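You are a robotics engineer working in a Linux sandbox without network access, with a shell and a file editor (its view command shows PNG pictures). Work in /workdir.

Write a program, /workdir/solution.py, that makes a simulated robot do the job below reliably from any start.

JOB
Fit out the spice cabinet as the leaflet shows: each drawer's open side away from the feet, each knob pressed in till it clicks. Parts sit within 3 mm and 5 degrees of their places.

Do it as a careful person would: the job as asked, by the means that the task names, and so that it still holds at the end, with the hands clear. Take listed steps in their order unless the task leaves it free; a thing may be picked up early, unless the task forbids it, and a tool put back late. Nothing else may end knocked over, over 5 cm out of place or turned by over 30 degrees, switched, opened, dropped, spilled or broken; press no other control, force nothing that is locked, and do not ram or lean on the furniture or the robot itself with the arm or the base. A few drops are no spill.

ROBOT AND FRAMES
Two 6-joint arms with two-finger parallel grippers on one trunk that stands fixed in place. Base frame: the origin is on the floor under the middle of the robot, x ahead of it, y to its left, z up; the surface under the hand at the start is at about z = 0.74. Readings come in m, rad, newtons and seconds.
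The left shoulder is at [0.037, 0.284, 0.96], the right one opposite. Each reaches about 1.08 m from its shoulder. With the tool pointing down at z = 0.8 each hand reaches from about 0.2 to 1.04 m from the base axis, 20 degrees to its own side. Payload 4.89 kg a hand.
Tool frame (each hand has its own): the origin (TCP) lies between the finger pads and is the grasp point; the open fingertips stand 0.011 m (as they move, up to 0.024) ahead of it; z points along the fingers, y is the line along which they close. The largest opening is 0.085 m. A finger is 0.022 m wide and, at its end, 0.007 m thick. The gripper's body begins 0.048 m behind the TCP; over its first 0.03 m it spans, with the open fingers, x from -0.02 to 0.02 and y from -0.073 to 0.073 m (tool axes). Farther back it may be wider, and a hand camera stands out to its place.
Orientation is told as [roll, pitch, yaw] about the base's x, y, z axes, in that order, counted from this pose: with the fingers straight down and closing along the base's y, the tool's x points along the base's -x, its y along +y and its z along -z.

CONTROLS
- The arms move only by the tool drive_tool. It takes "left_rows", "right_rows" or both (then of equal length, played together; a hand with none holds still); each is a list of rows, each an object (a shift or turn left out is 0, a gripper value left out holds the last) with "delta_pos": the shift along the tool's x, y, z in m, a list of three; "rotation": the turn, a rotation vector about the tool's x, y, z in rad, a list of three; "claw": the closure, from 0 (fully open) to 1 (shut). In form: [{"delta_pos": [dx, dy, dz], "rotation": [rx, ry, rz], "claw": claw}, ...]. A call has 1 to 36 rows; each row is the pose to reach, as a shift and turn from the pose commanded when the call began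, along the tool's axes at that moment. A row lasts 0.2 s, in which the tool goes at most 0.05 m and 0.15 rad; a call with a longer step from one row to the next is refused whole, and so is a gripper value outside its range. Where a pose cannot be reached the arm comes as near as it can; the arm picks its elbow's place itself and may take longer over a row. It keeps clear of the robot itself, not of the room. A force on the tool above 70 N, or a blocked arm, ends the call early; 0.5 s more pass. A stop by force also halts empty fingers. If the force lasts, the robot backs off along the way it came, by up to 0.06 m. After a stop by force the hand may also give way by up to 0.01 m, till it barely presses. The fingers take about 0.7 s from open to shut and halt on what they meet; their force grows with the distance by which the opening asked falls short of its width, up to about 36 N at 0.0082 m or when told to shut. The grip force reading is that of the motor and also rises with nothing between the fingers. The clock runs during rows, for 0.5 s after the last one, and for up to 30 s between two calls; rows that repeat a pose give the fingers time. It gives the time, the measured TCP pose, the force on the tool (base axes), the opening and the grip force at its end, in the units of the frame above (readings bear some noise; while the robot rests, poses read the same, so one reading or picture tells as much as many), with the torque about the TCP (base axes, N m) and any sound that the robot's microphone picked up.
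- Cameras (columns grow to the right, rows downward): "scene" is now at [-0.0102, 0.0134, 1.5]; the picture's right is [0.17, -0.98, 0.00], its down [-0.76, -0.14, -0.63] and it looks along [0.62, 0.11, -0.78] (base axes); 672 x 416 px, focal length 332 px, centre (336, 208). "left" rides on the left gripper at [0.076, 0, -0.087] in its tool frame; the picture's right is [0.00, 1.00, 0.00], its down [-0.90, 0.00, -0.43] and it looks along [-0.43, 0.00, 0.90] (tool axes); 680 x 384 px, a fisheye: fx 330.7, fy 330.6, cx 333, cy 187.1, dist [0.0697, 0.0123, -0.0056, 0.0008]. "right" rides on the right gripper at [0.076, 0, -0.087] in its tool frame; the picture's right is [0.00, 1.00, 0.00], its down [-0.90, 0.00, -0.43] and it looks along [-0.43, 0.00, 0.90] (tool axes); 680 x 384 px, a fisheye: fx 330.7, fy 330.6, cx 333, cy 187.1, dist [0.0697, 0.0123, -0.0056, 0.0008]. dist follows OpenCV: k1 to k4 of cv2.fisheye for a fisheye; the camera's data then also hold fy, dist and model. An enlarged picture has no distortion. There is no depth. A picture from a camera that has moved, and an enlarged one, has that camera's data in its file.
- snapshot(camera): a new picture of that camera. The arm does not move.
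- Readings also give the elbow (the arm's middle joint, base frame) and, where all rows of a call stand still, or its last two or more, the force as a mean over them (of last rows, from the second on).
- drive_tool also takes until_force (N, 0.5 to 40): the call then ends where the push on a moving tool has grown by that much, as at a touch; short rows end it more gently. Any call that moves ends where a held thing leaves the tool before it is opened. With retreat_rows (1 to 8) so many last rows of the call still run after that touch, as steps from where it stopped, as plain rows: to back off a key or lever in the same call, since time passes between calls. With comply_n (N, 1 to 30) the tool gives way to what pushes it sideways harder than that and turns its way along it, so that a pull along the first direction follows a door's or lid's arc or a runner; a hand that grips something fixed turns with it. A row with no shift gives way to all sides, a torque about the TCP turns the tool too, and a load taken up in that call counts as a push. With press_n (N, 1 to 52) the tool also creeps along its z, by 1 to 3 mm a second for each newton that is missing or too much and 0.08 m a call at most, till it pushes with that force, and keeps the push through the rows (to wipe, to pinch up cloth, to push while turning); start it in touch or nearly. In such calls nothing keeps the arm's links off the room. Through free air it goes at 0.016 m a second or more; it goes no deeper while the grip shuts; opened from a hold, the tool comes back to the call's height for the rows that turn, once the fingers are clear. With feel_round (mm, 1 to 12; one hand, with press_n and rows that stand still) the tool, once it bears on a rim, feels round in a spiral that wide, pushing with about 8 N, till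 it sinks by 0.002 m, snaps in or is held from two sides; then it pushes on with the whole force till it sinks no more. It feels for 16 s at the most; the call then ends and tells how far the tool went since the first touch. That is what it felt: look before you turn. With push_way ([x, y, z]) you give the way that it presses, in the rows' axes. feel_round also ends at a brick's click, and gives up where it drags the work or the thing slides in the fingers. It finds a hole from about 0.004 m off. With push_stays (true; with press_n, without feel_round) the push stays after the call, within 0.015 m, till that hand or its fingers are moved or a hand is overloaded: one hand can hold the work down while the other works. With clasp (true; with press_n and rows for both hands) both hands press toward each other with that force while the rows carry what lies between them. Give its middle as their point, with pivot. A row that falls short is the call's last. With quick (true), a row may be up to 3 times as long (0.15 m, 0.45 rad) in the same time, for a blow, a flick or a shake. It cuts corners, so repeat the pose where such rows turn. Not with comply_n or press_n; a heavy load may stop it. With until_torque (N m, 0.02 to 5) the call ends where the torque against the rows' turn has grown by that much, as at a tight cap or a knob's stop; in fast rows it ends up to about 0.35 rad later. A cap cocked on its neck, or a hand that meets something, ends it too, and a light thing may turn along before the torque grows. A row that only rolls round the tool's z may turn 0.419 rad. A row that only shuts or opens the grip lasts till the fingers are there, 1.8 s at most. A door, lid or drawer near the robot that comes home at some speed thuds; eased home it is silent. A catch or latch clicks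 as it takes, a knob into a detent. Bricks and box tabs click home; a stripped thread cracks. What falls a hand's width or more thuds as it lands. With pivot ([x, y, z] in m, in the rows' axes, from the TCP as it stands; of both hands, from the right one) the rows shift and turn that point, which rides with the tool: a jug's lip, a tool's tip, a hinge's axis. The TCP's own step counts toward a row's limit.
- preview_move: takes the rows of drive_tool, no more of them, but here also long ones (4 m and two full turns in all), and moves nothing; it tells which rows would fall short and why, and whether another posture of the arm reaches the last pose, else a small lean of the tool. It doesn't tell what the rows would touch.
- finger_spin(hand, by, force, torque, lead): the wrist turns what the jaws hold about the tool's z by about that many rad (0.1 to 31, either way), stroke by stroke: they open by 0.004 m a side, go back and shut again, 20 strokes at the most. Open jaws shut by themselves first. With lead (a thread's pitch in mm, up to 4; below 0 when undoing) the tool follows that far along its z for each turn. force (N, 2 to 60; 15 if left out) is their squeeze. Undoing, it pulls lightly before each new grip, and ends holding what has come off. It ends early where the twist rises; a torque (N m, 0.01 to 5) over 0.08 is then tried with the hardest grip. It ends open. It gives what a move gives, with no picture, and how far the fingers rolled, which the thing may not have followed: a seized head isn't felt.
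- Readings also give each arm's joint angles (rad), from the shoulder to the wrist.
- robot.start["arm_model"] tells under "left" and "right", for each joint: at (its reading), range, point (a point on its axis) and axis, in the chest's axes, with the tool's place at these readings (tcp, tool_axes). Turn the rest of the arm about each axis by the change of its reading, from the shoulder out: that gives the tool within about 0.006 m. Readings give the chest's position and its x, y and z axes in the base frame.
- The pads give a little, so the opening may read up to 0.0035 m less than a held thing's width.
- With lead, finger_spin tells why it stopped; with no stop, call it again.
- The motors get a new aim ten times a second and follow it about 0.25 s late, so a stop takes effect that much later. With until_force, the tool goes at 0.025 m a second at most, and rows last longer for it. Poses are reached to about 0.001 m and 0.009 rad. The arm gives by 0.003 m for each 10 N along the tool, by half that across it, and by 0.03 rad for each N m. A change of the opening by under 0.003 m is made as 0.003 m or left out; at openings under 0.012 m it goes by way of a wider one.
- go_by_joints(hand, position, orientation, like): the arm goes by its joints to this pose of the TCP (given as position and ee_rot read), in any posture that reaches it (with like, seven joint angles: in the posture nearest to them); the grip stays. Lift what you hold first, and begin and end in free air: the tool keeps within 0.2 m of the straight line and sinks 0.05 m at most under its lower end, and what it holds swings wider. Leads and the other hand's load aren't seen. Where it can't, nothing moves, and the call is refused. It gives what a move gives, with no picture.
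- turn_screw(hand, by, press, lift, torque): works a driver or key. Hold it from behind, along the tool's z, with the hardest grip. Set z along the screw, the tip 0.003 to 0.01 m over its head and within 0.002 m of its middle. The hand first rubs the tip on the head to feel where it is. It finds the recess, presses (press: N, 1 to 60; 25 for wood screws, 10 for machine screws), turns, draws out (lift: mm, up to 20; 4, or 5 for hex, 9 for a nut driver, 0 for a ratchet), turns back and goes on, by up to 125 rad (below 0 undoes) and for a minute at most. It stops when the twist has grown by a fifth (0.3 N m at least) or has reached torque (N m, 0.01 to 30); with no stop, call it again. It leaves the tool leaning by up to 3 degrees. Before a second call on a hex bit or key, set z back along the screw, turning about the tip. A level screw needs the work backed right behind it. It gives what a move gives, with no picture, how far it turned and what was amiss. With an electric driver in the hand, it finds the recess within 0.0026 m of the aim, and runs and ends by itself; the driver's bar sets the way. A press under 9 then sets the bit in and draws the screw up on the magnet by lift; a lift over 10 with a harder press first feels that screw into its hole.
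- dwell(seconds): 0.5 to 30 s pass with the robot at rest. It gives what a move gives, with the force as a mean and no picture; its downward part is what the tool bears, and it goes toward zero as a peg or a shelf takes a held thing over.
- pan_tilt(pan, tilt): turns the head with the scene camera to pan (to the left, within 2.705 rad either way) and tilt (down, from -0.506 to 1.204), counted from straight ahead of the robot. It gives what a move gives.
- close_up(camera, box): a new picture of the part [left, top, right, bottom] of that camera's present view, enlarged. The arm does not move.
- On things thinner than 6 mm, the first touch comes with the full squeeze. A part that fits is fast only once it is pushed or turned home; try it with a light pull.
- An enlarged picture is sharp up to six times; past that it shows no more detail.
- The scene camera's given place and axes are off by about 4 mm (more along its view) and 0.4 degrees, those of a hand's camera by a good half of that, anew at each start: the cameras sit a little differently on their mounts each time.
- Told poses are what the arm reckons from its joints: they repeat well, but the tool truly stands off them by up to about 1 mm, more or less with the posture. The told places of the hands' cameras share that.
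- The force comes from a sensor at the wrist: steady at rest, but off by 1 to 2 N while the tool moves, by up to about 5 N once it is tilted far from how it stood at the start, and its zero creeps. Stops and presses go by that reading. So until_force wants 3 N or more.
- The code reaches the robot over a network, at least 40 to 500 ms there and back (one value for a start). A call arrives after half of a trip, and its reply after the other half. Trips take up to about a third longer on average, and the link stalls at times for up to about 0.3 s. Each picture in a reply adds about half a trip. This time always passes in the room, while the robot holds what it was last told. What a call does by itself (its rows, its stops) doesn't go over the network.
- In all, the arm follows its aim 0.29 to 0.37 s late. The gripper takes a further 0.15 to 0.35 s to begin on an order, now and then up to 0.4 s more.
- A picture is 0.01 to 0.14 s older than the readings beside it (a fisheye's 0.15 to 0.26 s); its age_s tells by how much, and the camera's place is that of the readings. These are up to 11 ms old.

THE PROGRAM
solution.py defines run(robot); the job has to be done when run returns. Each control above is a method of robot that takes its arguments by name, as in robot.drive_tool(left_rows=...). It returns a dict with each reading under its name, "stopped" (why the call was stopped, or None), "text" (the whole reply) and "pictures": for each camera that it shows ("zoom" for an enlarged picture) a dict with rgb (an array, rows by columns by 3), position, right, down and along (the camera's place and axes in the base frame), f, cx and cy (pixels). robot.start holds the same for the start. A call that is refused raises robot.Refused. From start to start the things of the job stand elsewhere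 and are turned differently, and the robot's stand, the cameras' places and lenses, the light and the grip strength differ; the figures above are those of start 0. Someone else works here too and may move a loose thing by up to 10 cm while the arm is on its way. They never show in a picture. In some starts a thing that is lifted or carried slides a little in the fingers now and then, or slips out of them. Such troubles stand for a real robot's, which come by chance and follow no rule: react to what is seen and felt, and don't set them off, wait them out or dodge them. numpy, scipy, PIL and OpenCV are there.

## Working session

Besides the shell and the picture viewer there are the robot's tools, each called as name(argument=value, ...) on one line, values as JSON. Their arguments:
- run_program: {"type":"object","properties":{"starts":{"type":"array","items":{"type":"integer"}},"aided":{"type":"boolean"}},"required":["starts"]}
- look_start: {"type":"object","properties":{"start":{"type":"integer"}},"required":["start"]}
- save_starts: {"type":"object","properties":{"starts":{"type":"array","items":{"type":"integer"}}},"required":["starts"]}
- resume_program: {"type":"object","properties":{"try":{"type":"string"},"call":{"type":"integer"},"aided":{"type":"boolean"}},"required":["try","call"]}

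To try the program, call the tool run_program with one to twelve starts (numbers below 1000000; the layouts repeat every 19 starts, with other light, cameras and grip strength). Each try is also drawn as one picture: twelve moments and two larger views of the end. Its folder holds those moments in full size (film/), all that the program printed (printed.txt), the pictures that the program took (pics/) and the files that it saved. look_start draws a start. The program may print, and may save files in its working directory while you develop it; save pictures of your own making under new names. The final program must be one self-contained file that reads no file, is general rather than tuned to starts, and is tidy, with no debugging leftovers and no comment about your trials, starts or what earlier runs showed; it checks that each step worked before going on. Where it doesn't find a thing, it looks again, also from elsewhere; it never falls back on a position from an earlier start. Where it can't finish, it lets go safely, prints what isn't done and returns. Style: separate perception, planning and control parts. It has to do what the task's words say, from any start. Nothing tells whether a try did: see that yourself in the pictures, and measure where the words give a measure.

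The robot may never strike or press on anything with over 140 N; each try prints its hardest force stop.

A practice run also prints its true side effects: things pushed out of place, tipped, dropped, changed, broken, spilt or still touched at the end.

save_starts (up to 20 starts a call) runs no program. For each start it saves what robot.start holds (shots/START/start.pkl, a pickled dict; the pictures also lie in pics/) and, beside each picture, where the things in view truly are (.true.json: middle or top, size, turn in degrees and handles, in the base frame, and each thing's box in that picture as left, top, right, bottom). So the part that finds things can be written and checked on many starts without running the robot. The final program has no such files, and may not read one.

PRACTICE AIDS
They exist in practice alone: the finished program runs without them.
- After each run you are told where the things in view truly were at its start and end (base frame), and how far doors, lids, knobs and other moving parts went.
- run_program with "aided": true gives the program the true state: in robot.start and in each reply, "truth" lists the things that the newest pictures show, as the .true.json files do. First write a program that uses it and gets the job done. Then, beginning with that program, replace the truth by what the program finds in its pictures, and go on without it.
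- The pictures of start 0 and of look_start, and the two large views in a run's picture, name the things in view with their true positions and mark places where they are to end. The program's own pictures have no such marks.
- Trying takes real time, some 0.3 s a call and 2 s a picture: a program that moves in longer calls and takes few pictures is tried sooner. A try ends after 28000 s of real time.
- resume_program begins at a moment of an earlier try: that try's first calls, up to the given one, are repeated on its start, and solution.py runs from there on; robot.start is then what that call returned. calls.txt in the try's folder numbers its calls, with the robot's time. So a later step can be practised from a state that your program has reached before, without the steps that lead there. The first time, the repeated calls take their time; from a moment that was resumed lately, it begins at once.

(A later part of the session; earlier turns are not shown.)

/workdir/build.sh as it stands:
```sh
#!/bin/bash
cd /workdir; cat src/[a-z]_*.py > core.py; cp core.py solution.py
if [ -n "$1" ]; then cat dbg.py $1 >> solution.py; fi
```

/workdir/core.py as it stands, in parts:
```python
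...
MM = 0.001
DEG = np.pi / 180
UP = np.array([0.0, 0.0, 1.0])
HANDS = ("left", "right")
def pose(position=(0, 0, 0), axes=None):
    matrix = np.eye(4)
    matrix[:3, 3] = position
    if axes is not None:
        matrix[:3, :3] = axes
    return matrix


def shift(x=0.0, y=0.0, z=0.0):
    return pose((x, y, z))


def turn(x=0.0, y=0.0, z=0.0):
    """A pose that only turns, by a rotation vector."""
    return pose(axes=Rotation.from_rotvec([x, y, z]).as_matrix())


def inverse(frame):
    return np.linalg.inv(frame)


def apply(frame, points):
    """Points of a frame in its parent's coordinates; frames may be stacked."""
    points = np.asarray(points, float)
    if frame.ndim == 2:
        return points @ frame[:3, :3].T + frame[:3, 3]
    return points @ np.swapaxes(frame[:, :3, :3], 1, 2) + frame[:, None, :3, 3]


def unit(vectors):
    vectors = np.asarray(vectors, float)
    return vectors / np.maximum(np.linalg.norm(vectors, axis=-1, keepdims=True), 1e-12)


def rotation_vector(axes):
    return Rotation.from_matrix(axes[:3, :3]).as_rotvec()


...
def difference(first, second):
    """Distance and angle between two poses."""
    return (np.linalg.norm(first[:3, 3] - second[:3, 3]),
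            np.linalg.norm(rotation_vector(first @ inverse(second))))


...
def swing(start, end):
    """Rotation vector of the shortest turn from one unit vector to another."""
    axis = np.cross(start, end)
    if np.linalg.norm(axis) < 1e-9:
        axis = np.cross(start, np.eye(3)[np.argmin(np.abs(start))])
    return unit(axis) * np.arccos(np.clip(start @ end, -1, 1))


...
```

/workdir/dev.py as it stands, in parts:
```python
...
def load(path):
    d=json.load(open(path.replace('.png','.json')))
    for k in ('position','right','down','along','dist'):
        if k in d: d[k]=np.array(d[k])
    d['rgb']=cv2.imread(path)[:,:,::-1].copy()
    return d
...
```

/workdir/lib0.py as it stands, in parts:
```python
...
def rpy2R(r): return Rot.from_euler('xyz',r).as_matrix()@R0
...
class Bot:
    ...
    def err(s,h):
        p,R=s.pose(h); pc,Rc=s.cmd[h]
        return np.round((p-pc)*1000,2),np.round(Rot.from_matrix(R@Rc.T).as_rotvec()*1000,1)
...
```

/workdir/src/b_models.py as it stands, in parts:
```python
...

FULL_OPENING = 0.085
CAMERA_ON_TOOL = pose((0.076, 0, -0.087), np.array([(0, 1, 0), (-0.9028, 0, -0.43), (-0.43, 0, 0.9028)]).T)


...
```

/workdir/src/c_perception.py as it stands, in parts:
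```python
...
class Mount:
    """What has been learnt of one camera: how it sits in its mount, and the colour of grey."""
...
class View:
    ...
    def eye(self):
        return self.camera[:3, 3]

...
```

```bash
cd /workdir && cat lib0.py dev.py t_cal.py mont.py && ls runs runs/005_start0 runs/006_start2 shots/0 && python3 -c "
import pickle
s=pickle.load(open('shots/0/start.pkl','rb'))
print(s.keys())
import pprint
pprint.pprint(s['arm_model'],width=200)
for k,v in s['pictures'].items(): print(k,{a:b for a,b in v.items() if a!='rgb'})
"
```

```text
import numpy as np, pickle, time
from scipy.spatial.transform import Rotation as Rot
R0=np.diag([-1.,1.,-1.])
def rpy2R(r): return Rot.from_euler('xyz',r).as_matrix()@R0
def R2rpy(R): return Rot.from_matrix(R@R0).as_euler('xyz')
def tool(yaw=0,pitch=0,roll=0): return rpy2R(np.radians([roll,pitch,yaw]))
class Bot:
    def __init__(s,robot):
        s.r=robot; s.last=dict(robot.start); s.cmd={h:s.pose(h) for h in('left','right')}
    def pose(s,h): return np.array(s.last[h+'_position']),rpy2R(s.last[h+'_ee_rot'])
    def upd(s,r):
        s.last.update(r); return r
    def rows(s,h,p,R,step=0.04,rstep=0.13,claw=None,hold=0):
        p0,Rc=s.cmd[h]
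        d=Rc.T@(np.array(p)-p0); w=Rot.from_matrix(Rc.T@R).as_rotvec()
        n=max(1,int(np.ceil(max(np.linalg.norm(d)/step,np.linalg.norm(w)/rstep))))
        rows=[{'delta_pos':list(d*k/n),'rotation':list(w*k/n)} for k in range(1,n+1)]
        rows+=[dict(rows[-1]) for _ in range(hold)]
        if claw is not None:
            for r in rows: r['claw']=claw
        return rows
    def move(s,h,p,R=None,step=0.04,claw=None,hold=0,**kw):
        if R is None: R=s.cmd[h][1]
        r=s.upd(s.r.drive_tool(**{h+'_rows':s.rows(h,p,R,step=step,claw=claw,hold=hold)},**kw))
        s.cmd[h]=(np.array(p,float),R) if not r['stopped'] else s.pose(h)
        return r
    def err(s,h):
        p,R=s.pose(h); pc,Rc=s.cmd[h]
        return np.round((p-pc)*1000,2),np.round(Rot.from_matrix(R@Rc.T).as_rotvec()*1000,1)
CAM=np.array([0.076,0,-0.087]); TILT=np.degrees(np.arctan2(0.43,0.903))
def look_pose(target,dist,yaw=0,lean=0):
    R=tool(yaw,TILT-lean)
    along=R@np.array([-0.43,0,0.903])
    return np.array(target)-along*dist-R@CAM,R
import json, cv2, numpy as np, glob
from mont import mont
def load(path):
    d=json.load(open(path.replace('.png','.json')))
    for k in ('position','right','down','along','dist'):
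        if k in d: d[k]=np.array(d[k])
    d['rgb']=cv2.imread(path)[:,:,::-1].copy()
    return d
def ray(p,u,v):
    d=p['along']+p['right']*(u-p['cx'])/p['f']+p['down']*(v-p['cy'])/p['f']
    return d/np.linalg.norm(d)
def onz(p,u,v,z):
    d=ray(p,u,v); return p['position']+d*(z-p['position'][2])/d[2]
def ortho(p,x0,x1,y0,y1,z,res):
    xs=np.arange(x0,x1,res); ys=np.arange(y0,y1,res)
    P=np.stack(np.meshgrid(xs,ys,[z],indexing='ij'),-1)[:,:,0]-p['position']
    zz=P@p['along']; u=p['cx']+p['f']*(P@p['right'])/zz; v=p['cy']+p['f']*(P@p['down'])/zz
    return cv2.remap(p['rgb'],u.astype('f4'),v.astype('f4'),cv2.INTER_CUBIC),xs,ys
def edges1d(prof,coords,thr):
    g=np.linalg.norm(np.gradient(cv2.GaussianBlur(prof.astype('f4')[:,None,:],(1,0),sigmaX=0.1,sigmaY=1.0)[:,0],axis=0),axis=1)
    out=[]
    for i in range(1,len(g)-1):
        if g[i]>thr and g[i]>=g[i-1] and g[i]>g[i+1]:
            o=0.5*(g[i-1]-g[i+1])/(g[i-1]-2*g[i]+g[i+1])
            out.append((round((coords[i]+o*(coords[1]-coords[0]))*1000,2),int(g[i])))
    return out
def scan(p,z,x,y,thr=2):
    # one of x,y is a long range
    im,xs,ys=ortho(p,x[0],x[1],y[0],y[1],z,0.0001)
    if len(xs)>len(ys): return [(float(a),b) for a,b in edges1d(im.mean(1),xs,thr)]
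    return [(float(a),b) for a,b in edges1d(im.mean(0),ys,thr)]
from core import *
import pickle,time
from lib0 import rpy2R
L=pickle.load(open('runs/005_start0/log.pkl','rb'))
def mk(l,m): 
    h=l['hand']; return View(l['pic'],m,pose(l['last'][h+'_position'],rpy2R(l['last'][h+'_ee_rot'])),l['last'][h+'_finger_gap'])
M={}
for h in HANDS:
    for sel in (range(13),[0,1,4,9,5,10],[0,2,6,11,10,5],[1,4,9]):
        m=Mount(); Vs=[mk(l,m) for l in L if l['tag']=='carcass' and l['hand']==h]; Vs=[Vs[i] for i in sel]
        t=time.time()
        C=calibrate(Vs,shift(0.583,0.047,0.826),spreads(10,(0.05,0.05,2)),spreads(4,0.4))
        print(h,np.round(C[:3,3]*1000,2),np.round(rotation_vector(C)*1000,2),np.round(m.error*1000,2),round(support(CARCASS,C,Vs),2),round(time.time()-t,1))
        if len(sel)==13: M[h]=m; learn_grey(Vs[7],C); print(m.grey)
pickle.dump(M,open('tmp/M0.pkl','wb'))
import sys, cv2, numpy as np
def mont(files, cols, scale=1.0):
    ims=[cv2.imread(f) if isinstance(f,str) else f for f in files]
    h=max(i.shape[0] for i in ims); w=max(i.shape[1] for i in ims)
    rows=(len(ims)+cols-1)//cols
    out=np.zeros((rows*h,cols*w,3),np.uint8)
    for k,i in enumerate(ims):
        r,c=divmod(k,cols); out[r*h:r*h+i.shape[0],c*w:c*w+i.shape[1]]=i
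    if scale!=1: out=cv2.resize(out,None,fx=scale,fy=scale,interpolation=cv2.INTER_AREA if scale<1 else cv2.INTER_CUBIC)
    return out
if __name__=='__main__':
    cv2.imwrite(sys.argv[1],mont(sys.argv[4:],int(sys.argv[2]),float(sys.argv[3])))
runs:
002_start1
003_start0
004_start0
005_start0
006_start10
006_start18
006_start2
006_start4
006_start6
006_start9

runs/005_start0:
calls.txt
film
film.png
log.pkl
pics
printed.txt
solution.py

runs/006_start2:
calls.txt
film
film.png
log.pkl
pics
printed.txt
solution.py

shots/0:
pics
start.pkl
dict_keys(['stopped', 'text', 'time_s', 'left_position', 'left_ee_rot', 'left_ft_force', 'left_ft_torque', 'left_finger_gap', 'left_finger_force', 'left_joint angles', 'left_elbow', 'right_position', 'right_ee_rot', 'right_ft_force', 'right_ft_torque', 'right_finger_gap', 'right_finger_force', 'right_joint angles', 'right_elbow', 'chest position', 'chest axes', 'head pan, tilt', 'pictures', 'arm_model'])
{'left': {'at': [0.16895, 0.00035, 0.0, 1.65195, 1.65195, 1.57027, 0.16895],
          'axis': [[0.0, 0.0, -1.0], [0.1681, 0.9858, 0.0], [0.0, 0.0, 0.0], [0.1681, 0.9858, 0.0], [-0.1681, -0.9858, 0.0], [0.9858, -0.1681, -0.0003], [0.0004, 0.0005, 1.0]],
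          'point': [[0.06, 0.42, 0.0], [0.0368, 0.284, 0.0], [0.0368, 0.284, 0.0], [0.059, 0.4131, 0.425], [0.4441, 0.3474, 0.3931], [0.4228, 0.2222, 0.3931], [0.5213, 0.2053, 0.2931]],
          'range': [[-2.96706, 2.96706], [-1.65806, 1.95477], [0.0, 0.0], [0.03491, 2.86234], [-1.15192, 4.76475], [-2.96706, 2.96706], [-3.05433, 3.05433]],
          'slides': [False, False, False, False, False, False, False],
          'tcp': [0.5212, 0.2053, 0.151],
          'tool_axes': [[-1.0, 0.0, 0.0004], [0.0, 1.0, -0.0005], [-0.0004, -0.0005, -1.0]]},
 'right': {'at': [-0.0384, 0.19007, 0.0, 1.41843, 1.60902, 1.5708, -0.04014],
           'axis': [[0.0, 0.0, 1.0], [0.0383, 0.9993, 0.0], [0.0, 0.0, 0.0], [0.0383, 0.9993, 0.0], [-0.0383, -0.9993, 0.0], [-0.9993, 0.0383, -0.0004], [0.0004, -0.0001, -1.0]],
           'point': [[0.06, -0.42, 0.0], [0.0653, -0.2821, 0.0], [0.0653, -0.2821, 0.0], [0.1405, -0.4161, 0.4173], [0.532, -0.4311, 0.4026], [0.5368, -0.3042, 0.4026], [0.6368, -0.308, 0.3026]],
           'range': [[-2.96706, 2.96706], [-1.65806, 1.95477], [0.0, 0.0], [0.03491, 2.86234], [-1.15192, 4.76475], [-2.96706, 2.96706], [-3.05433, 3.05433]],
           'slides': [False, False, False, False, False, False, False],
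           'tcp': [0.6369, -0.308, 0.1606],
           'tool_axes': [[-1.0, -0.0019, -0.0004], [-0.0019, 1.0, -0.0001], [0.0004, -0.0001, -1.0]]}}
scene {'position': array([-0.0102,  0.0134,  1.5   ]), 'right': array([ 0.1742, -0.9847,  0.    ]), 'down': array([-0.7639, -0.1351, -0.631 ]), 'along': array([ 0.6214,  0.1099, -0.7757]), 'f': 332.4, 'cx': 336.0, 'cy': 208.0, 'age_s': 0.047}
right {'position': array([ 0.561 , -0.3086,  1.2077]), 'right': array([-4.e-03,  1.e+00,  4.e-04]), 'down': array([0.9025, 0.0034, 0.4307]), 'along': array([ 0.4307,  0.0021, -0.9025]), 'f': 330.7, 'cx': 333.0, 'cy': 187.1, 'fy': 330.6, 'dist': array([ 0.0697,  0.0123, -0.0056,  0.0008]), 'model': 'fisheye', 'age_s': 0.178}
left {'position': array([0.4467, 0.2053, 1.1989]), 'right': array([-2.1e-03,  1.0e+00,  4.0e-04]), 'down': array([0.9028, 0.0018, 0.4301]), 'along': array([ 0.4301,  0.0012, -0.9028]), 'f': 330.7, 'cx': 333.0, 'cy': 187.1, 'fy': 330.6, 'dist': array([ 0.0697,  0.0123, -0.0056,  0.0008]), 'model': 'fisheye', 'age_s': 0.218}
```

View /workdir/start0/pics/000_scene.png

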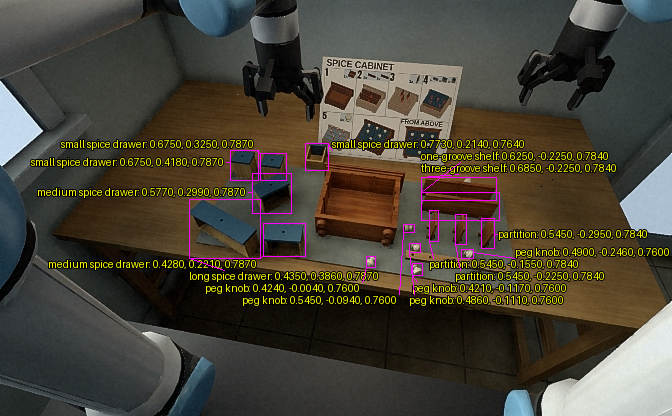

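```bash
cd /workdir && ls shots/0/pics && python3 -c "
import json
d=json.load(open('shots/0/pics/000_scene.true.json'))
print(type(d))
for t in (d if isinstance(d,list) else d['things'])[:20:3]: print(t)
"; cat runs/006_start2/calls.txt | head; cat runs/006_start2/printed.txt | head -5; tail -30 runs/006_start2/solution.py
```

```text
000_left.json
000_left.png
000_left.true.json
000_right.json
000_right.png
000_right.true.json
000_scene.json
000_scene.png
000_scene.true.json
<class 'dict'>
{'name': 'three-groove shelf', 'centre': [0.685, -0.225, 0.784], 'size': [0.193, 0.01, 0.07], 'yaw': -90.0, 'tilt': 0, 'foot_top_z': [0.749, 0.819], 'box': [421, 177, 496, 200]}
{'name': 'partition', 'centre': [0.545, -0.225, 0.784], 'size': [0.006, 0.051, 0.07], 'yaw': -90.0, 'tilt': 0, 'foot_top_z': [0.749, 0.819], 'box': [455, 214, 466, 244]}
{'name': 'small spice drawer', 'centre': [0.675, 0.325, 0.787], 'size': [0.061, 0.051, 0.077], 'yaw': -90.0, 'tilt': 0, 'foot_top_z': [0.749, 0.826], 'box': [260, 153, 286, 180]}
{'name': 'medium spice drawer', 'centre': [0.428, 0.221, 0.787], 'size': [0.093, 0.051, 0.077], 'yaw': 95.0, 'tilt': 0, 'foot_top_z': [0.749, 0.826], 'box': [263, 223, 305, 256]}
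{'name': 'peg knob', 'centre': [0.424, -0.004, 0.76], 'size': [0.021, 0.021, 0.03], 'yaw': 86.0, 'tilt': 93, 'foot_top_z': [0.747, 0.772], 'box': [366, 256, 375, 267]}
{'name': 'peg knob', 'centre': [0.545, -0.094, 0.76], 'size': [0.021, 0.021, 0.03], 'yaw': 175.0, 'tilt': 93, 'foot_top_z': [0.747, 0.772], 'box': [403, 224, 414, 232]}
1 1.9 s drive_tool
2 3.8 s drive_tool
3 7.3 s drive_tool
4 7.5 s close_up
        s.cmd[h]=(np.array(p,float),R) if not r['stopped'] else s.pose(h)
        return r
    def err(s,h):
        p,R=s.pose(h); pc,Rc=s.cmd[h]
        return np.round((p-pc)*1000,2),np.round(Rot.from_matrix(R@Rc.T).as_rotvec()*1000,1)
CAM=np.array([0.076,0,-0.087]); TILT=np.degrees(np.arctan2(0.43,0.903))
def look_pose(target,dist,yaw=0,lean=0):
    R=tool(yaw,TILT-lean)
    along=R@np.array([-0.43,0,0.903])
    return np.array(target)-along*dist-R@CAM,R
def run(robot):
    b=Bot(robot)
    sh=np.array([t for t in robot.start['truth'] if t['name']=='one-groove shelf'][0]['centre'])
    o=np.array([sh[0]-0.045,sh[1]+0.275,0.0])
    log=[]
    def shot(tag,h,bx,hand=None):
        r=robot.close_up(camera=h,box=bx) if bx else robot.snapshot(camera=h)
        pic=list(r['pictures'].values())[0]
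        log.append(dict(tag=tag,hand=h,pic=pic,last={k:v for k,v in b.last.items() if k not in('pictures','text','arm_model')}))
    def go(h,t,d,yaw=0,lean=0):
        p,R=look_pose(t,d,yaw,lean)
        r=b.move(h,p,R,hold=1)
        if r['stopped']: print(r['stopped'])
        b.cmd[h]=b.pose(h)
        return r
    t=max([t for t in robot.start['truth'] if t['name']=='small spice drawer'],key=lambda t:t['centre'][0]-0.01*t['centre'][1])['centre']
    b.move('right',[0.45,-0.5,1.1],tool())
    b.move('left',[t[0]-0.1,t[1]+0.1,1.1],tool())
    go('left',t,0.3,-90,35); shot('awk','left',[243,97,423,277])
    pickle.dump(log,open('log.pkl','wb'))
```

```bash
cd /workdir && cat > src/e_kinematics.py <<'EOF'


# ======================================================================================
# Planning
# ======================================================================================

class Linkage:
    """Inverse kinematics of one arm, with the elbow up; the right arm mirrors the left."""

    ROOT = np.array([0.06, 0.42, 0.0])
    UPPER_ARM, FOREARM, SIDESTEP, WRIST, HAND = 0.425, 0.392, 0.134, 0.1, 0.242

    def __init__(self, hand, start):
        self.mirror = np.diag([1.0, 1.0 if hand == "left" else -1.0, 1.0, 1.0])
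        self.chest = pose(start["chest position"], np.array(start["chest axes"]).T)
        self.limits = np.delete(np.array(start["arm_model"][hand]["range"]), 2, axis=0)

    def solve(self, tools):
        """Joint angles for stacked tool poses, and the places of the elbow and the wrist's joints."""
        local = self.mirror @ inverse(self.chest) @ tools
        across, along = local[:, :3, 0], local[:, :3, 2]
        centre = local[:, :3, 3] - self.HAND * along - self.ROOT
        bearing = np.arctan2(centre[:, 1], centre[:, 0]) + np.arcsin(
            self.SIDESTEP / np.maximum(np.hypot(centre[:, 0], centre[:, 1]), self.SIDESTEP))
        ahead = np.c_[np.cos(bearing), np.sin(bearing), 0 * bearing]
        outward = np.cross(UP, ahead)
        link = unit(np.cross(along, outward))
        wrist = centre - self.WRIST * link
        far, high = (wrist * ahead).sum(1), wrist[:, 2]
        bend = np.arccos(np.clip((far ** 2 + high ** 2 - self.UPPER_ARM ** 2 - self.FOREARM ** 2)
                                 / (2 * self.UPPER_ARM * self.FOREARM), -1, 1))
        lean = np.arctan2(far, high) - np.arctan2(self.FOREARM * np.sin(bend),
                                                  self.UPPER_ARM + self.FOREARM * np.cos(bend))
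        angles = np.c_[-bearing, lean, bend, lean + bend + np.arctan2(link[:, 2], (link * ahead).sum(1)),
                       np.arccos(np.clip(-(along * outward).sum(1), -1, 1)),
                       np.arctan2((np.cross(link, across) * along).sum(1), -(link * across).sum(1))]
        elbow = self.UPPER_ARM * (ahead * np.sin(lean)[:, None] + UP * np.cos(lean)[:, None])
        joints = np.stack([elbow, wrist + self.SIDESTEP * outward, wrist, centre], axis=1)
        return angles, apply(self.chest @ self.mirror, joints + self.ROOT)

    def slack(self, angles):
        """How far each posture is from a joint's end, the stretched arm or the wrist's dead point."""
        ends = np.minimum(angles - self.limits[:, 0], self.limits[:, 1] - angles).min(1)
        return np.minimum.reduce([ends, angles[:, 2] - 0.3, np.pi / 2 - 0.35 - np.abs(angles[:, 4] - np.pi / 2)])

    def line(self, start, goal, stride=0.04, swing_stride=0.13):
        """Poses after `start` on a straight line to `goal`, with the wrist rolling within its range."""
        first, last = self.solve(np.array([start, goal]))[0][:, 5]
        lean = swing(start[:3, 2], goal[:3, 2]) if start[:3, 2] @ goal[:3, 2] < 1 - 1e-12 else np.zeros(3)
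        count = max(1, int(np.ceil(difference(start, goal)[0] / stride)))
        while True:
            shares = np.arange(1, count + 1)[:, None] / count
            tools = np.tile(start, (count, 1, 1))
            tools[:, :3, 3] += shares * (goal[:3, 3] - start[:3, 3])
            tools[:, :3, :3] = Rotation.from_rotvec(shares * lean).as_matrix() @ start[:3, :3]
            surplus = self.solve(tools)[0][:, 5:] - (first + shares * (last - first))
            tools[:, :3, :3] = tools[:, :3, :3] @ Rotation.from_rotvec(surplus * self.mirror[1, 1] * UP).as_matrix()
            axes = Rotation.from_matrix(np.r_[[start], tools][:, :3, :3])
            longest = (axes[1:] * axes[:-1].inv()).magnitude().max()
            if longest <= swing_stride or count > 200:
                return tools
            count = int(count * longest / swing_stride) + 1
EOF
./build.sh; cat > t_ik.py <<'EOF'
from core import *
import pickle
from lib0 import rpy2R
s=pickle.load(open('shots/0/start.pkl','rb'))
L=pickle.load(open('runs/005_start0/log.pkl','rb'))
for h in HANDS:
    K=Linkage(h,s); err=[]
    Ts=[]
    for l in L:
        r=l['last']; T=pose(r[h+'_position'],rpy2R(r[h+'_ee_rot'])); Ts.append(T)
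        a,j=K.solve(T[None]); err.append(np.r_[a[0]-np.delete(r[h+'_joint angles'],2),j[0,0]-r[h+'_elbow']])
    print(h,np.abs(err).max(0).round(4))
    for a,b in zip(Ts,Ts[1:]):
        ln=K.line(a,b); assert max(difference(ln[-1],b))<1e-6,(difference(ln[-1],b))
print([ (np.round(pickle.load(open(f'shots/{i}/start.pkl','rb'))['chest position'],4)) for i in range(0,19,4)])
EOF
python3 t_ik.py
```

```text
left [0.0018 0.0049 0.0118 0.0053 0.0017 0.0024 0.0043 0.0073 0.0017]
right [0.0014 0.007  0.0147 0.0078 0.0021 0.0017 0.0045 0.0072 0.0024]
[array([-2.000e-04, -0.000e+00,  9.599e-01]), array([1.000e-04, 1.000e-04, 9.599e-01]), array([ 1.000e-04, -0.000e+00,  9.601e-01]), array([-0.  ,  0.  ,  0.96]), array([2.0e-04, 0.0e+00, 9.6e-01])]
```

```bash
cd /workdir && cat > src/g_control.py <<'EOF'


# ======================================================================================
# Control
# ======================================================================================

class Mishap(Exception):
    """A step did not work out."""


class Arm:
    """One arm with its hand and camera; its poses are shifted to agree with the other arm's."""

    ROWS = 18

    def __init__(self, robot, hand):
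        self.robot, self.hand = robot, hand
        self.linkage = Linkage(hand, robot.start)
        self.mount = Mount()
        self.offset = np.eye(4)
        self.reply = robot.start

    @property
    def tool(self):
        axes = Rotation.from_euler("xyz", self.reply[self.hand + "_ee_rot"]).as_matrix() @ POINTING_DOWN[:3, :3]
        return self.offset @ pose(self.reply[self.hand + "_position"], axes)

    @property
    def gap(self):
        return self.reply[self.hand + "_finger_gap"]

    @property
    def force(self):
        return np.array(self.reply.get(self.hand + "_mean force", self.reply[self.hand + "_ft_force"]))

    def drive(self, tools, gap=None, **options):
        """Play one row for each pose; return whether the arm got through without a stop."""
        for first in range(0, len(tools), self.ROWS):
            rows, previous = [], np.eye(4)
            for step in inverse(self.tool) @ np.array(tools[first:first + self.ROWS]):
                far, wide = difference(previous, step)
                count = int(max(far / 0.048, wide / 0.145)) + 1
                between = inverse(previous) @ step
                for share in np.arange(1, count + 1) / count:
                    row = previous @ pose(share * between[:3, 3]) @ turn(*share * rotation_vector(between))
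                    rows.append({"delta_pos": row[:3, 3].tolist(), "rotation": rotation_vector(row).tolist()})
                previous = step
            if gap is not None:
                rows[0]["claw"] = float(np.interp(gap, (0, 0.009, 0.0343, 0.0593, FULL_OPENING), (1, 0.9, 0.6, 0.3, 0)))
            self.reply = self.robot.drive_tool(**{self.hand + "_rows": rows[:36]}, **options)
            if self.reply["stopped"]:
                return False
        return True
EOF
python3 - <<'EOF'
import re
p='/workdir/src/b_models.py'; s=open(p).read()
s=s.replace('FULL_OPENING = 0.085\n','FULL_OPENING = 0.085\nPOINTING_DOWN = turn(y=np.pi)\n')
open(p,'w').write(s)
EOF
cat > x1.py <<'EOF'

def P(T): return np.round(T[:3,3]*1000,2)
def down(p,yaw=0): return pose(p)@turn(z=yaw*DEG)@POINTING_DOWN
def go(a,T,stride=0.04,gap=None,hold=0,**o):
    ok=a.drive(list(a.linkage.line(a.tool,T,stride))+[T]*hold,gap,**o)
    return ok
def err(a,T): return np.round((a.tool[:3,3]-T[:3,3])*1000,2),np.round(rotation_vector(a.tool@inverse(T))*1000,1)
def rep(tag,a,T=None):
    r=a.reply
    print(tag,'t',round(r['time_s'],1),P(a.tool),'gap',round(a.gap*1000,1),'gf',r[a.hand+'_finger_force'],'F',np.round(a.force,1),'Tq',np.round(r[a.hand+'_ft_torque'],2),r['stopped'],*(err(a,T) if T is not None else ()),{k:v for k,v in r.items() if 'sound' in k or 'heard' in k})
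def exact(a,T):
    for i in range(4):
        go(a,T,hold=1); e=err(a,T)
        if np.abs(e[0]).max()<0.12 and np.abs(e[1]).max()<1: break
    return i
def run(robot):
    R=Arm(robot,'right'); L=Arm(robot,'left')
    tr=robot.start['truth']
    get=lambda n:[t for t in tr if t['name']==n]
    sh=np.array(get('one-groove shelf')[0]['centre']); C=np.array([sh[0]-0.045,sh[1]+0.275,0.825])
    go(L,down((0.4,0.55,1.1))); rep('park',L)
    off=np.array([-0.001,-0.0003,-0.0002])
    T=down(sh+off+[0,0,0.035+0.024+0.03],90)
    go(R,T,gap=0.03); rep('above',R,T)
    for i in range(3): go(R,T,hold=1); rep('again',R,T)
    for d in (0.1,0.2,0.3,-0.1,-0.5):
        T2=R.tool@shift(d*MM,d*MM,0); go(R,T2,hold=1); rep('small %s'%d,R,T2)
    T=down(sh+off+[0,0,0.035],90)
    go(R,T,0.015); rep('at',R,T)
    R.drive([R.tool],0); rep('shut',R); print(R.reply['text'])
    R.drive([R.tool]*3); rep('still',R)
    go(R,down(sh+off+[0,0,0.035+0.1],90),0.02); rep('lifted',R)
    G=C+off+[-0.028,0,0]
    go(R,down(G+[0,0,0.094],90),0.03); 
    for dx,dy in ((1.5,0),(1.0,0),(0.7,0),(0.4,0),(-1.5,0),(-1.0,0),(-0.7,0),(-0.4,0),(0,1.5),(0,1.0),(0,.7),(0,.4),(0,-1.5),(0,-1.0),(0,-.7),(0,-.4),(0,0)):
        n=exact(R,down(G+[dx*MM,dy*MM,0.073],90))
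        T=down(G+[dx*MM,dy*MM,0.065],90)
        go(R,T,0.001,until_force=4); rep('try %s %s n%d'%(dx,dy,n),R,T)
        if dx==1.5: print(R.reply['text'])
        if (dx,dy)!=(0,0): go(R,shift(z=0.008)@R.tool)
    T=down(G+[0,0,-0.004],90)
    go(R,T,0.005,until_force=8); rep('seat',R,T); print(R.reply['text'])
    R.drive([R.tool],0.022); rep('open',R)
    go(R,shift(z=0.1)@R.tool); rep('up',R)
    robot.close_up(camera='right',box=[160,14,506,360])
EOF
./build.sh x1.py
```

```text
(no output)
```

run_program(starts=[0], aided=true)

```text
start 0: the program ran to its end; ended at 168 s after 120 calls; force stops 0; side effects: none; picture: runs/007_start0/film.png
truly, at the start (base frame, m): three-groove shelf middle [0.685, -0.225, 0.784], turned -90.0 degrees; one-groove shelf middle [0.625, -0.225, 0.784], turned -90.0 degrees; partition middle [0.545, -0.155, 0.784], turned -90.0 degrees; partition middle [0.545, -0.225, 0.784], turned -90.0 degrees; partition middle [0.545, -0.295, 0.784], turned -90.0 degrees; small spice drawer middle [0.675, 0.418, 0.787], turned -90.0 degrees; small spice drawer middle [0.675, 0.325, 0.787], turned -90.0 degrees; small spice drawer middle [0.773, 0.214, 0.764], turned 91.0 degrees; medium spice drawer middle [0.577, 0.299, 0.787], turned 136.0 degrees; medium spice drawer middle [0.428, 0.221, 0.787], turned 95.0 degrees; long spice drawer middle [0.435, 0.386, 0.787], turned 68.0 degrees; peg knob middle [0.421, -0.117, 0.76], turned -84.0 degrees; peg knob middle [0.424, -0.004, 0.76], turned 86.0 degrees; peg knob middle [0.49, -0.246, 0.76], turned -36.0 degrees; peg knob middle [0.486, -0.111, 0.76], turned -41.0 degrees; peg knob middle [0.545, -0.094, 0.76], turned 175.0 degrees
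truly, at the end (base frame, m): three-groove shelf middle [0.685, -0.225, 0.784], turned -90.0 degrees; one-groove shelf middle [0.551, 0.059, 0.825], turned -90.0 degrees; partition middle [0.545, -0.155, 0.784], turned -90.0 degrees; partition middle [0.545, -0.225, 0.784], turned -90.0 degrees; partition middle [0.545, -0.295, 0.784], turned -90.0 degrees; small spice drawer middle [0.675, 0.418, 0.787], turned -90.0 degrees; small spice drawer middle [0.675, 0.325, 0.787], turned -90.0 degrees; small spice drawer middle [0.773, 0.214, 0.764], turned 91.0 degrees; medium spice drawer middle [0.577, 0.299, 0.787], turned 136.0 degrees; medium spice drawer middle [0.428, 0.221, 0.787], turned 95.0 degrees; long spice drawer middle [0.435, 0.386, 0.787], turned 68.0 degrees; peg knob middle [0.421, -0.117, 0.76], turned -84.0 degrees; peg knob middle [0.424, -0.004, 0.76], turned 86.0 degrees; peg knob middle [0.49, -0.246, 0.76], turned -36.0 degrees; peg knob middle [0.486, -0.111, 0.76], turned -41.0 degrees; peg knob middle [0.545, -0.094, 0.76], turned 175.0 degrees
 2.   0.2] {}
try 0 -1.5 n3 t 130.1 [550.8  48.4 894.5] gap 10.1 gf 35.7 F [ 0.5  1.1 -0.1] Tq [0.03 0.   0.04] stopped in row 6 (right hand): the force on the tool changed by as much as was asked; the commanded pose now lies on the row's line, as far along as the tool got [-0.2  0.2  4.7] [-4.  -7.  -2.8] {}
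try 0 -1.0 n3 t 138.6 [551.   49.  889.7] gap 10.1 gf 35.8 F [ 0.  -0.1 -0.8] Tq [ 0.   -0.06  0.04] None [ 0.   0.3 -0.1] [5.  0.  0.2] {}
try 0 -0.7 n3 t 147.1 [551.1  48.8 889.9] gap 10.1 gf 36.3 F [2.7 0.1 0.3] Tq [ 0.   -0.17  0.05] None [ 0.1 -0.2  0.1] [-0.   2.   2.2] {}
try 0 -0.4 n3 t 155.8 [551.3  48.6 889.8] gap 10.1 gf 36.0 F [ 1.6 -0.1 -0.3] Tq [-0.07 -0.12  0.17] None [ 0.3 -0.7  0. ] [-4.   4.  -1.8] {}
try 0 0 n3 t 163.8 [551.2  49.6 893.9] gap 10.1 gf 36.0 F [ 0.1 -1.1  0. ] Tq [ 0.08 -0.04  0.06] stopped in row 7 (right hand): the force on the tool changed by as much as was asked; the commanded pose now lies on the row's line, as far along as the tool got [ 0.2 -0.1  4.1] [ 0.   3.  -1.8] {}
seat t 165.2 [551.3  48.8 889.2] gap 10.1 gf 36.0 F [-0.1 -0.4 -1.4] Tq [ 0.05 -0.01  0.  ] stopped in row 4 (right hand): the force on the tool changed by as much as was asked; the commanded pose now lies on the row's line, as far along as the tool got [ 0.3 -0.9 68.4] [-1.   3.  -5.8] {}
time_s: 165.2
left_position: [0.4007, 0.5494, 1.0999]
left_ee_rot: [0.001, 0.002, -0.003]
left_ft_force: [-0.1, -0.2, 0.0]
left_ft_torque: [0.01, -0.03, 0.0]
left_finger_gap: 0.085
left_finger_force: 0.0
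left_joint angles: [-0.738, -0.368, 0.0, 1.977, 1.609, 1.573, -0.742]
left_elbow: [-0.048, 0.3119, 1.3558]
right_position: [0.5513, 0.0488, 0.8892]
right_ee_rot: [0.003, 0.001, 1.565]
right_ft_force: [-0.1, -0.4, -1.4]
right_ft_torque: [0.05, -0.01, 0.0]
right_finger_gap: 0.0101
right_finger_force: 36.0
right_joint angles: [0.562, 0.553, 0.0, 1.522, 2.073, 1.569, -1.004]
right_elbow: [0.245, -0.295, 1.322]
right joints allow a turn about the tool's z of: [4.014, -1.92]
chest position: [-0.0001, -0.0, 0.9599]
chest axes: [[1.0, 0.0, -0.0001], [0.0, 1.0, 0.0], [0.0001, 0.0, 1.0]]
head pan, tilt: [0.175, 0.888]
stopped in row 4 (right hand): the force on the tool changed by as much as was asked; the commanded pose now lies on the row's line, as far along as the tool got
open t 166.7 [551.4  50.  889.8] gap 21.1 gf 0.0 F [-0.4 -0.1 -0.5] Tq [ 0.02 -0.04  0.  ] None {}
up t 168.1 [551.3  50.  990.3] gap 21.1 gf 0.1 F [-0.2  0.1 -0.6] Tq [ 0.   -0.03  0.  ] None {}
```

```bash
cd /workdir && sed 's/stopped in row \([0-9]*\) (right hand): the force.*tool got/STOP\1/' runs/007_start0/printed.txt | grep -v '^left\|^chest\|^right_\|^head' | cut -c1-200 | head -48
```

```text
park t 2.8 [ 400.3  549.4 1099.8] gap 85.0 gf 0.0 F [-0.2  0.4 -0.2] Tq [-0.06 -0.05  0.  ] None {}
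above t 6.2 [ 623.8 -225.5  872.2] gap 30.0 gf 0.1 F [ 0.  -0.6  0.3] Tq [ 0.1  -0.01  0.01] None [-0.2 -0.2 -0.6] [-4.  -0.   2.2] {}
again t 7.5 [ 624.9 -225.4  873.4] gap 30.0 gf 0.2 F [-0.4 -0.4 -0.1] Tq [ 0.05 -0.07  0.01] None [ 0.9 -0.1  0.6] [5.  1.  2.2] {}
again t 8.7 [ 623.9 -225.5  873.3] gap 30.0 gf 0.1 F [-0.1 -0.2 -0.1] Tq [ 0.04 -0.03  0.01] None [-0.1 -0.2  0.5] [-4.   0.  -6.8] {}
again t 10.0 [ 623.9 -225.4  872.5] gap 30.0 gf 0.0 F [-0.2 -0.2 -0.1] Tq [ 0.04 -0.02  0.01] None [-0.1 -0.1 -0.3] [6.  2.  2.2] {}
small 0.1 t 11.2 [ 623.8 -225.3  872.4] gap 30.0 gf 0.0 F [-0.4 -0.1  0. ] Tq [ 0.03 -0.05  0.01] None [-0.   0.2 -0.1] [-0. -0. -0.] {}
small 0.2 t 12.4 [ 623.8 -225.3  872.4] gap 30.0 gf 0.2 F [-0.2 -0.1 -0.1] Tq [ 0.03 -0.03  0.01] None [0.2 0.2 0. ] [-0. -0. -0.] {}
small 0.3 t 13.7 [ 622.7 -225.7  872.4] gap 30.0 gf 0.1 F [-0.1 -0.2 -0.2] Tq [ 0.04 -0.01  0.  ] None [-0.8 -0.1  0. ] [-0. -0. -0.] {}
small -0.1 t 14.9 [ 622.8 -225.7  872.4] gap 30.0 gf 0.1 F [ 0.  -0.1 -0.1] Tq [0.03 0.   0.  ] None [ 0.  -0.1 -0. ] [-0. -0. -0.] {}
small -0.5 t 16.1 [ 623.6 -225.3  872. ] gap 30.0 gf 0.1 F [-0.2  0.1  0. ] Tq [-0.01 -0.03  0.  ] None [ 0.3 -0.1 -0.4] [-0. -0. -0.] {}
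at t 17.8 [ 624.2 -225.2  819.3] gap 30.0 gf 0.0 F [ 0.  -0.2  0.2] Tq [0.05 0.   0.01] None [0.2 0.1 0.5] [-4.  -0.   2.2] {}
shut t 19.4 [ 624.1 -225.2  819.3] gap 10.1 gf 35.8 F [-0.  -0.2  0.4] Tq [0.02 0.   0.02] None {}
time_s: 19.4
right joints allow a turn about the tool's z of: [4.363, -1.571]
still t 20.8 [ 624.1 -225.2  819.3] gap 10.1 gf 35.9 F [ 0.  -0.1  0.4] Tq [0.04 0.01 0.03] None {}
lifted t 22.7 [ 623.5 -225.6  918.2] gap 10.1 gf 36.2 F [-0.1 -0.1 -1.3] Tq [ 0.04 -0.01  0.  ] None {}
try 1.5 0 n3 t 32.4 [552.3  49.5 895.1] gap 10.1 gf 35.0 F [-0.6 -0.3  0.3] Tq [ 0.1  -0.02 -0.04] STOP6 [-0.2 -0.2  5.3] [-0.   2.   0.2] {}
time_s: 32.4
right joints allow a turn about the tool's z of: [4.014, -1.92]
STOP6
try 1.0 0 n3 t 40.4 [551.7  49.5 893.8] gap 10.1 gf 35.8 F [-0.3 -0.5  0.5] Tq [0.18 0.06 0.06] STOP7 [-0.3 -0.2  4. ] [2.  2.  2.2] {}
try 0.7 0 n3 t 48.9 [551.1  49.3 890.2] gap 10.1 gf 35.5 F [ 0.4 -0.2 -0.8] Tq [0.01 0.03 0.03] None [-0.6 -0.4  0.4] [-3.  -0.   1.2] {}
try 0.4 0 n3 t 56.9 [552.   50.4 894.8] gap 10.1 gf 35.9 F [ 0.  -0.7  0.3] Tq [0.09 0.03 0.01] STOP7 [0.6 0.7 5. ] [0.  0.  0.2] {}
try -1.5 0 n3 t 64.6 [549.3  49.  895.3] gap 10.1 gf 35.4 F [0.  0.  0.2] Tq [ 0.06 -0.05  0.02] STOP6 [-0.2 -0.7  5.5] [-3.  -0.   0.2] {}
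try -1.0 0 n3 t 72.7 [550.3  50.1 894.8] gap 10.1 gf 35.4 F [-0.2 -0.4  0.5] Tq [ 0.06 -0.03  0.03] STOP7 [0.3 0.4 5. ] [ 0.   3.  -8.8] {}
try -0.7 0 n3 t 81.3 [550.9  49.6 889.4] gap 10.1 gf 35.7 F [ 0.8 -0.3 -0.1] Tq [ 0.03 -0.04  0.07] None [ 0.6 -0.1 -0.4] [-0.   2.   3.2] {}
try -0.4 0 n3 t 89.9 [550.9  49.6 889.7] gap 10.1 gf 35.6 F [ 0.  -0.1 -0.5] Tq [ 0.03 -0.01  0.02] None [ 0.3 -0.1 -0.1] [ 3.  -5.   2.2] {}
try 0 1.5 n3 t 97.8 [550.6  51.9 895. ] gap 10.1 gf 35.7 F [ 0.6  0.8 -0.1] Tq [-0.01  0.01  0.01] STOP6 [-0.4  0.7  5.2] [ 5.  -5.  -1.8] {}
try 0 1.0 n3 t 105.9 [551.6  51.3 894.6] gap 10.1 gf 36.1 F [ 0.5  0.  -0.4] Tq [0.09 0.04 0.02] STOP7 [0.6 0.6 4.8] [-0.   4.   0.2] {}
try 0 0.7 n3 t 114.3 [551.2  49.9 893.7] gap 10.1 gf 35.8 F [ 0.1 -0.2 -0.8] Tq [ 0.11 -0.01 -0.01] STOP8 [ 0.2 -0.5  3.9] [ 4.  -5.  -1.8] {}
try 0 0.4 n3 t 122.2 [551.2  50.4 894.7] gap 10.1 gf 35.9 F [-0.5  0.1 -1.1] Tq [ 0.   -0.08  0.01] STOP6 [0.2 0.3 4.9] [-5.   2.   0.2] {}
try 0 -1.5 n3 t 130.1 [550.8  48.4 894.5] gap 10.1 gf 35.7 F [ 0.5  1.1 -0.1] Tq [0.03 0.   0.04] STOP6 [-0.2  0.2  4.7] [-4.  -7.  -2.8] {}
try 0 -1.0 n3 t 138.6 [551.   49.  889.7] gap 10.1 gf 35.8 F [ 0.  -0.1 -0.8] Tq [ 0.   -0.06  0.04] None [ 0.   0.3 -0.1] [5.  0.  0.2] {}
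try 0 -0.7 n3 t 147.1 [551.1  48.8 889.9] gap 10.1 gf 36.3 F [2.7 0.1 0.3] Tq [ 0.   -0.17  0.05] None [ 0.1 -0.2  0.1] [-0.   2.   2.2] {}
try 0 -0.4 n3 t 155.8 [551.3  48.6 889.8] gap 10.1 gf 36.0 F [ 1.6 -0.1 -0.3] Tq [-0.07 -0.12  0.17] None [ 0.3 -0.7  0. ] [-4.   4.  -1.8] {}
try 0 0 n3 t 163.8 [551.2  49.6 893.9] gap 10.1 gf 36.0 F [ 0.1 -1.1  0. ] Tq [ 0.08 -0.04  0.06] STOP7 [ 0.2 -0.1  4.1] [ 0.   3.  -1.8] {}
seat t 165.2 [551.3  48.8 889.2] gap 10.1 gf 36.0 F [-0.1 -0.4 -1.4] Tq [ 0.05 -0.01  0.  ] STOP4 [ 0.3 -0.9 68.4] [-1.   3.  -5.8] {}
time_s: 165.2
right joints allow a turn about the tool's z of: [4.014, -1.92]
STOP4
open t 166.7 [551.4  50.  889.8] gap 21.1 gf 0.0 F [-0.4 -0.1 -0.5] Tq [ 0.02 -0.04  0.  ] None {}
up t 168.1 [551.3  50.  990.3] gap 21.1 gf 0.1 F [-0.2  0.1 -0.6] Tq [ 0.   -0.03  0.  ] None {}
```

```bash
cd /workdir && ls runs/007_start0/pics runs/007_start0/film | tr '\n' ' '; python3 -c "
import cv2
from mont import mont
import glob
a=cv2.imread(sorted(glob.glob('runs/007_start0/pics/*.png'))[-1]); b=cv2.imread('runs/007_start0/film.png'); print(b.shape)
h=b.shape[0]; b=b[int(h*0.58):]; b=cv2.resize(b,None,fx=900/b.shape[1],fy=900/b.shape[1],interpolation=cv2.INTER_AREA)
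cv2.imwrite('tmp/m.png',np.hstack([cv2.resize(a,(b.shape[0],b.shape[0])),b]) if (np:=__import__('numpy')) else 0)
" 2>&1 | tail -1; python3 - <<'EOF'
import cv2,glob,numpy as np
a=cv2.imread(sorted(glob.glob('/workdir/runs/007_start0/pics/*.png'))[-1]); b=cv2.imread('/workdir/runs/007_start0/film.png')
h=b.shape[0]; b=b[int(h*0.58):]; b=cv2.resize(b,None,fx=900/b.shape[1],fy=900/b.shape[1],interpolation=cv2.INTER_AREA)
cv2.imwrite('/workdir/tmp/m.png',np.hstack([cv2.resize(a,(b.shape[0],b.shape[0])),b]))
EOF
```

```text
runs/007_start0/film: 00_0s.png 01_12s.png 02_31s.png 03_41s.png 04_58s.png 05_71s.png 06_87s.png 07_99s.png 08_119s.png 09_132s.png 10_157s.png 11_168s.png  runs/007_start0/pics: 000_left.json 000_left.png 000_right.json 000_right.png 000_scene.json 000_scene.png 146_zoom.json 146_zoom.png (1000, 1280, 3)
```

View /workdir/tmp/m.png

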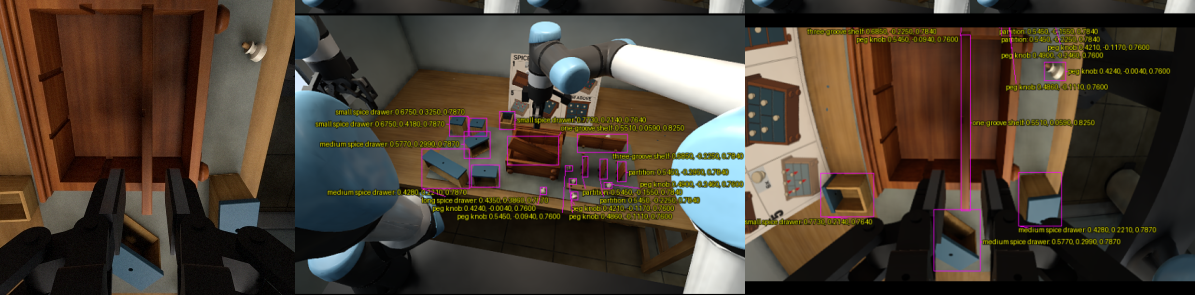

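```bash
cd /workdir && python3 - <<'EOF'
s=open('x1.py').read()
open('dbg.py','w').write(s[:s.index('def run(robot)')])
EOF
cat > x2.py <<'EOF'
def raw(a,d=(0,0,0),r=(0,0,0),n=1,hold=0,**o):
    rows=[{'delta_pos':list(np.array(d,float)*MM*k/n),'rotation':list(np.array(r,float)*MM*k/n)} for k in range(1,n+1)]
    rows+=[rows[-1]]*hold
    a.reply=a.robot.drive_tool(**{a.hand+'_rows':rows},**o)
def run(robot):
    R=Arm(robot,'right'); L=Arm(robot,'left')
    go(L,down((0.4,0.55,1.1)))
    for T in (down((0.5513,0.0497,0.95),90),down((0.5513,0.0497,0.95),30)@turn(y=0.5)):
        go(R,T,hold=1); print('pose',P(R.tool),R.reply['right_ee_rot'])
        for ax in range(6):
            T0=R.tool; out=[]
            for k in range(12):
                st=np.zeros(6); st[ax]=0.25 if ax<3 else 2
                raw(R,st[:3],st[3:])
                D=inverse(T0)@R.tool
                out.append(np.r_[D[:3,3],rotation_vector(D)]*1000)
            out=np.array(out)
            print('axis',ax)
            for j in range(6):
                if np.abs(out[:,j]).max()>(0.25 if j<3 else 1.5): print('   ',j,' '.join('%5.1f'%v for v in out[:,j]))
EOF
./build.sh x2.py
```

```text
(no output)
```

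run_program(starts=[0])

```text
start 0: the program ran to its end; ended at 158 s after 147 calls; force stops 0; side effects: none; picture: runs/008_start0/film.png
truly, at the start (base frame, m): three-groove shelf middle [0.685, -0.225, 0.784], turned -90.0 degrees; one-groove shelf middle [0.625, -0.225, 0.784], turned -90.0 degrees; partition middle [0.545, -0.155, 0.784], turned -90.0 degrees; partition middle [0.545, -0.225, 0.784], turned -90.0 degrees; partition middle [0.545, -0.295, 0.784], turned -90.0 degrees; small spice drawer middle [0.675, 0.418, 0.787], turned -90.0 degrees; small spice drawer middle [0.675, 0.325, 0.787], turned -90.0 degrees; small spice drawer middle [0.773, 0.214, 0.764], turned 91.0 degrees; medium spice drawer middle [0.577, 0.299, 0.787], turned 136.0 degrees; medium spice drawer middle [0.428, 0.221, 0.787], turned 95.0 degrees; long spice drawer middle [0.435, 0.386, 0.787], turned 68.0 degrees; peg knob middle [0.421, -0.117, 0.76], turned -84.0 degrees; peg knob middle [0.424, -0.004, 0.76], turned 86.0 degrees; peg knob middle [0.49, -0.246, 0.76], turned -36.0 degrees; peg knob middle [0.486, -0.111, 0.76], turned -41.0 degrees; peg knob middle [0.545, -0.094, 0.76], turned 175.0 degrees
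truly, at the end (base frame, m): three-groove shelf middle [0.685, -0.225, 0.784], turned -90.0 degrees; one-groove shelf middle [0.625, -0.225, 0.784], turned -90.0 degrees; partition middle [0.545, -0.155, 0.784], turned -90.0 degrees; partition middle [0.545, -0.225, 0.784], turned -90.0 degrees; partition middle [0.545, -0.295, 0.784], turned -90.0 degrees; small spice drawer middle [0.675, 0.418, 0.787], turned -90.0 degrees; small spice drawer middle [0.675, 0.325, 0.787], turned -90.0 degrees; small spice drawer middle [0.773, 0.214, 0.764], turned 91.0 degrees; medium spice drawer middle [0.577, 0.299, 0.787], turned 136.0 degrees; medium spice drawer middle [0.428, 0.221, 0.787], turned 95.0 degrees; long spice drawer middle [0.435, 0.386, 0.787], turned 68.0 degrees; peg knob middle [0.421, -0.117, 0.76], turned -84.0 degrees; peg knob middle [0.424, -0.004, 0.76], turned 86.0 degrees; peg knob middle [0.49, -0.246, 0.76], turned -36.0 degrees; peg knob middle [0.486, -0.111, 0.76], turned -41.0 degrees; peg knob middle [0.545, -0.094, 0.76], turned 175.0 degrees
 0.0   0.1   0.1   0.1   0.1   0.3   0.2   0.2   0.2   0.4
    3   0.0   0.0   9.0   9.0   9.0   9.0   9.0  17.0  17.0  17.0  17.0  26.0
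    4   0.0   0.0  -3.0  -3.0  -3.0  -3.0  -3.0  -2.0  -4.0  -4.0  -4.0   3.0
axis 4
    3  -2.0  -2.0  -2.0   0.0   0.0   0.0   0.0   0.0   2.0   2.0   2.0   2.0
    4  -2.0  -2.0  -2.0   7.0   7.0   7.0   7.0   7.0  16.0  16.0  16.0  16.0
axis 5
    0   0.0   0.0   0.7   0.7   0.7   0.7   0.7   0.7   0.7   0.7   0.7   0.7
    1   0.0   0.0  -0.3  -0.3  -0.3  -0.3  -0.3  -0.3  -0.3  -0.3  -0.3  -0.3
    3   0.0   0.0  -5.2  -6.1  -6.1  -5.3  -5.3  -5.3  -5.3  -5.3  -5.5  -5.5
    4   0.0   0.0   8.2   6.1   6.1   6.4   6.4   6.4   6.4   6.4   7.6   6.6
    5   0.0   0.0   6.8   4.8   4.8  13.8  13.8  13.8  13.8  13.8  24.8  22.8
pose [551.3  50.  950.5] [0.0, 0.499, 0.526]
axis 0
    0  -0.1  -0.1  -0.1  -0.1   0.9   1.0   1.0   1.0   1.0   1.5   2.3   2.2
    1   0.0   0.0   0.0   0.0   0.3   0.3   0.3   0.3   0.3   0.2  -0.4  -0.2
    2   0.2   0.2   0.2   0.2   0.6   0.5   0.5   0.5   0.5  -0.3   0.3   0.3
    3  -1.5  -1.5  -1.5  -1.5  -1.5  -1.5  -1.5  -1.5  -1.5  -1.5  -1.5  -1.5
    4   0.0   0.0   0.0   0.0   2.0   0.0   0.0   0.0   0.0   0.0   2.0   0.0
axis 1
    0  -0.0   0.1  -0.2  -0.2  -0.2  -0.2  -0.2  -0.4  -0.4  -0.4   0.6   0.5
    1   0.0   0.1   0.8   0.7   0.7   0.7   0.7   2.0   1.9   1.9   2.3   2.2
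    2   0.0   0.0  -0.1  -0.1  -0.1  -0.1  -0.1  -0.3  -0.2  -0.2   0.5   0.5
axis 2
    0  -0.0  -0.0  -0.0  -0.5  -0.5  -0.5  -0.5  -0.5  -0.5  -0.4  -0.4  -0.4
    1   0.0   0.0   0.0   0.1   0.1   0.1   0.1   0.1   0.1   0.4   0.3   0.3
    2   0.0   0.0   0.0   0.5   0.5   0.5   0.5   0.5   0.5   1.9   2.0   2.0
axis 3
    1   0.0   0.0   0.0   0.2   0.1   0.1   0.1   0.3   0.1   0.3   0.2   0.2
    3  -0.0  -0.0  -0.0   6.6   8.6   8.6   8.6  13.0  15.0  22.0  22.0  22.0
    4  -0.0  -0.0  -0.0   4.0   4.0   4.0   4.0  -2.0  -5.0  -1.0  -1.0  -1.0
    5  -0.0  -0.0  -0.0   4.4   4.4   4.4   4.4   0.0  -1.7   1.8   1.8   1.8
axis 4
    3  -0.0  -0.0  -0.0  -4.0  -4.0  -4.0   3.6   1.0   1.0   1.0   1.0   1.0
    4  -0.0  -0.0  -0.0   8.0   8.0   8.0  10.1  19.0  19.0  19.0  19.0  19.0
    5   0.0   0.0   0.0  -0.2  -0.2  -0.2   2.4   1.3   1.3   1.3   1.3   1.3
axis 5
    3   0.0   0.0  -4.0  -4.0  -4.0   3.1   3.1  -0.9  -0.9  -0.9  -0.9  -0.9
    4  -0.0  -0.0   0.2   0.2   0.2   3.3   3.3   3.5   3.5   3.5   3.5   3.5
    5   0.0   0.0   7.0   7.0   7.0  12.1  12.1  19.0  19.0  19.0  19.0  19.0
```

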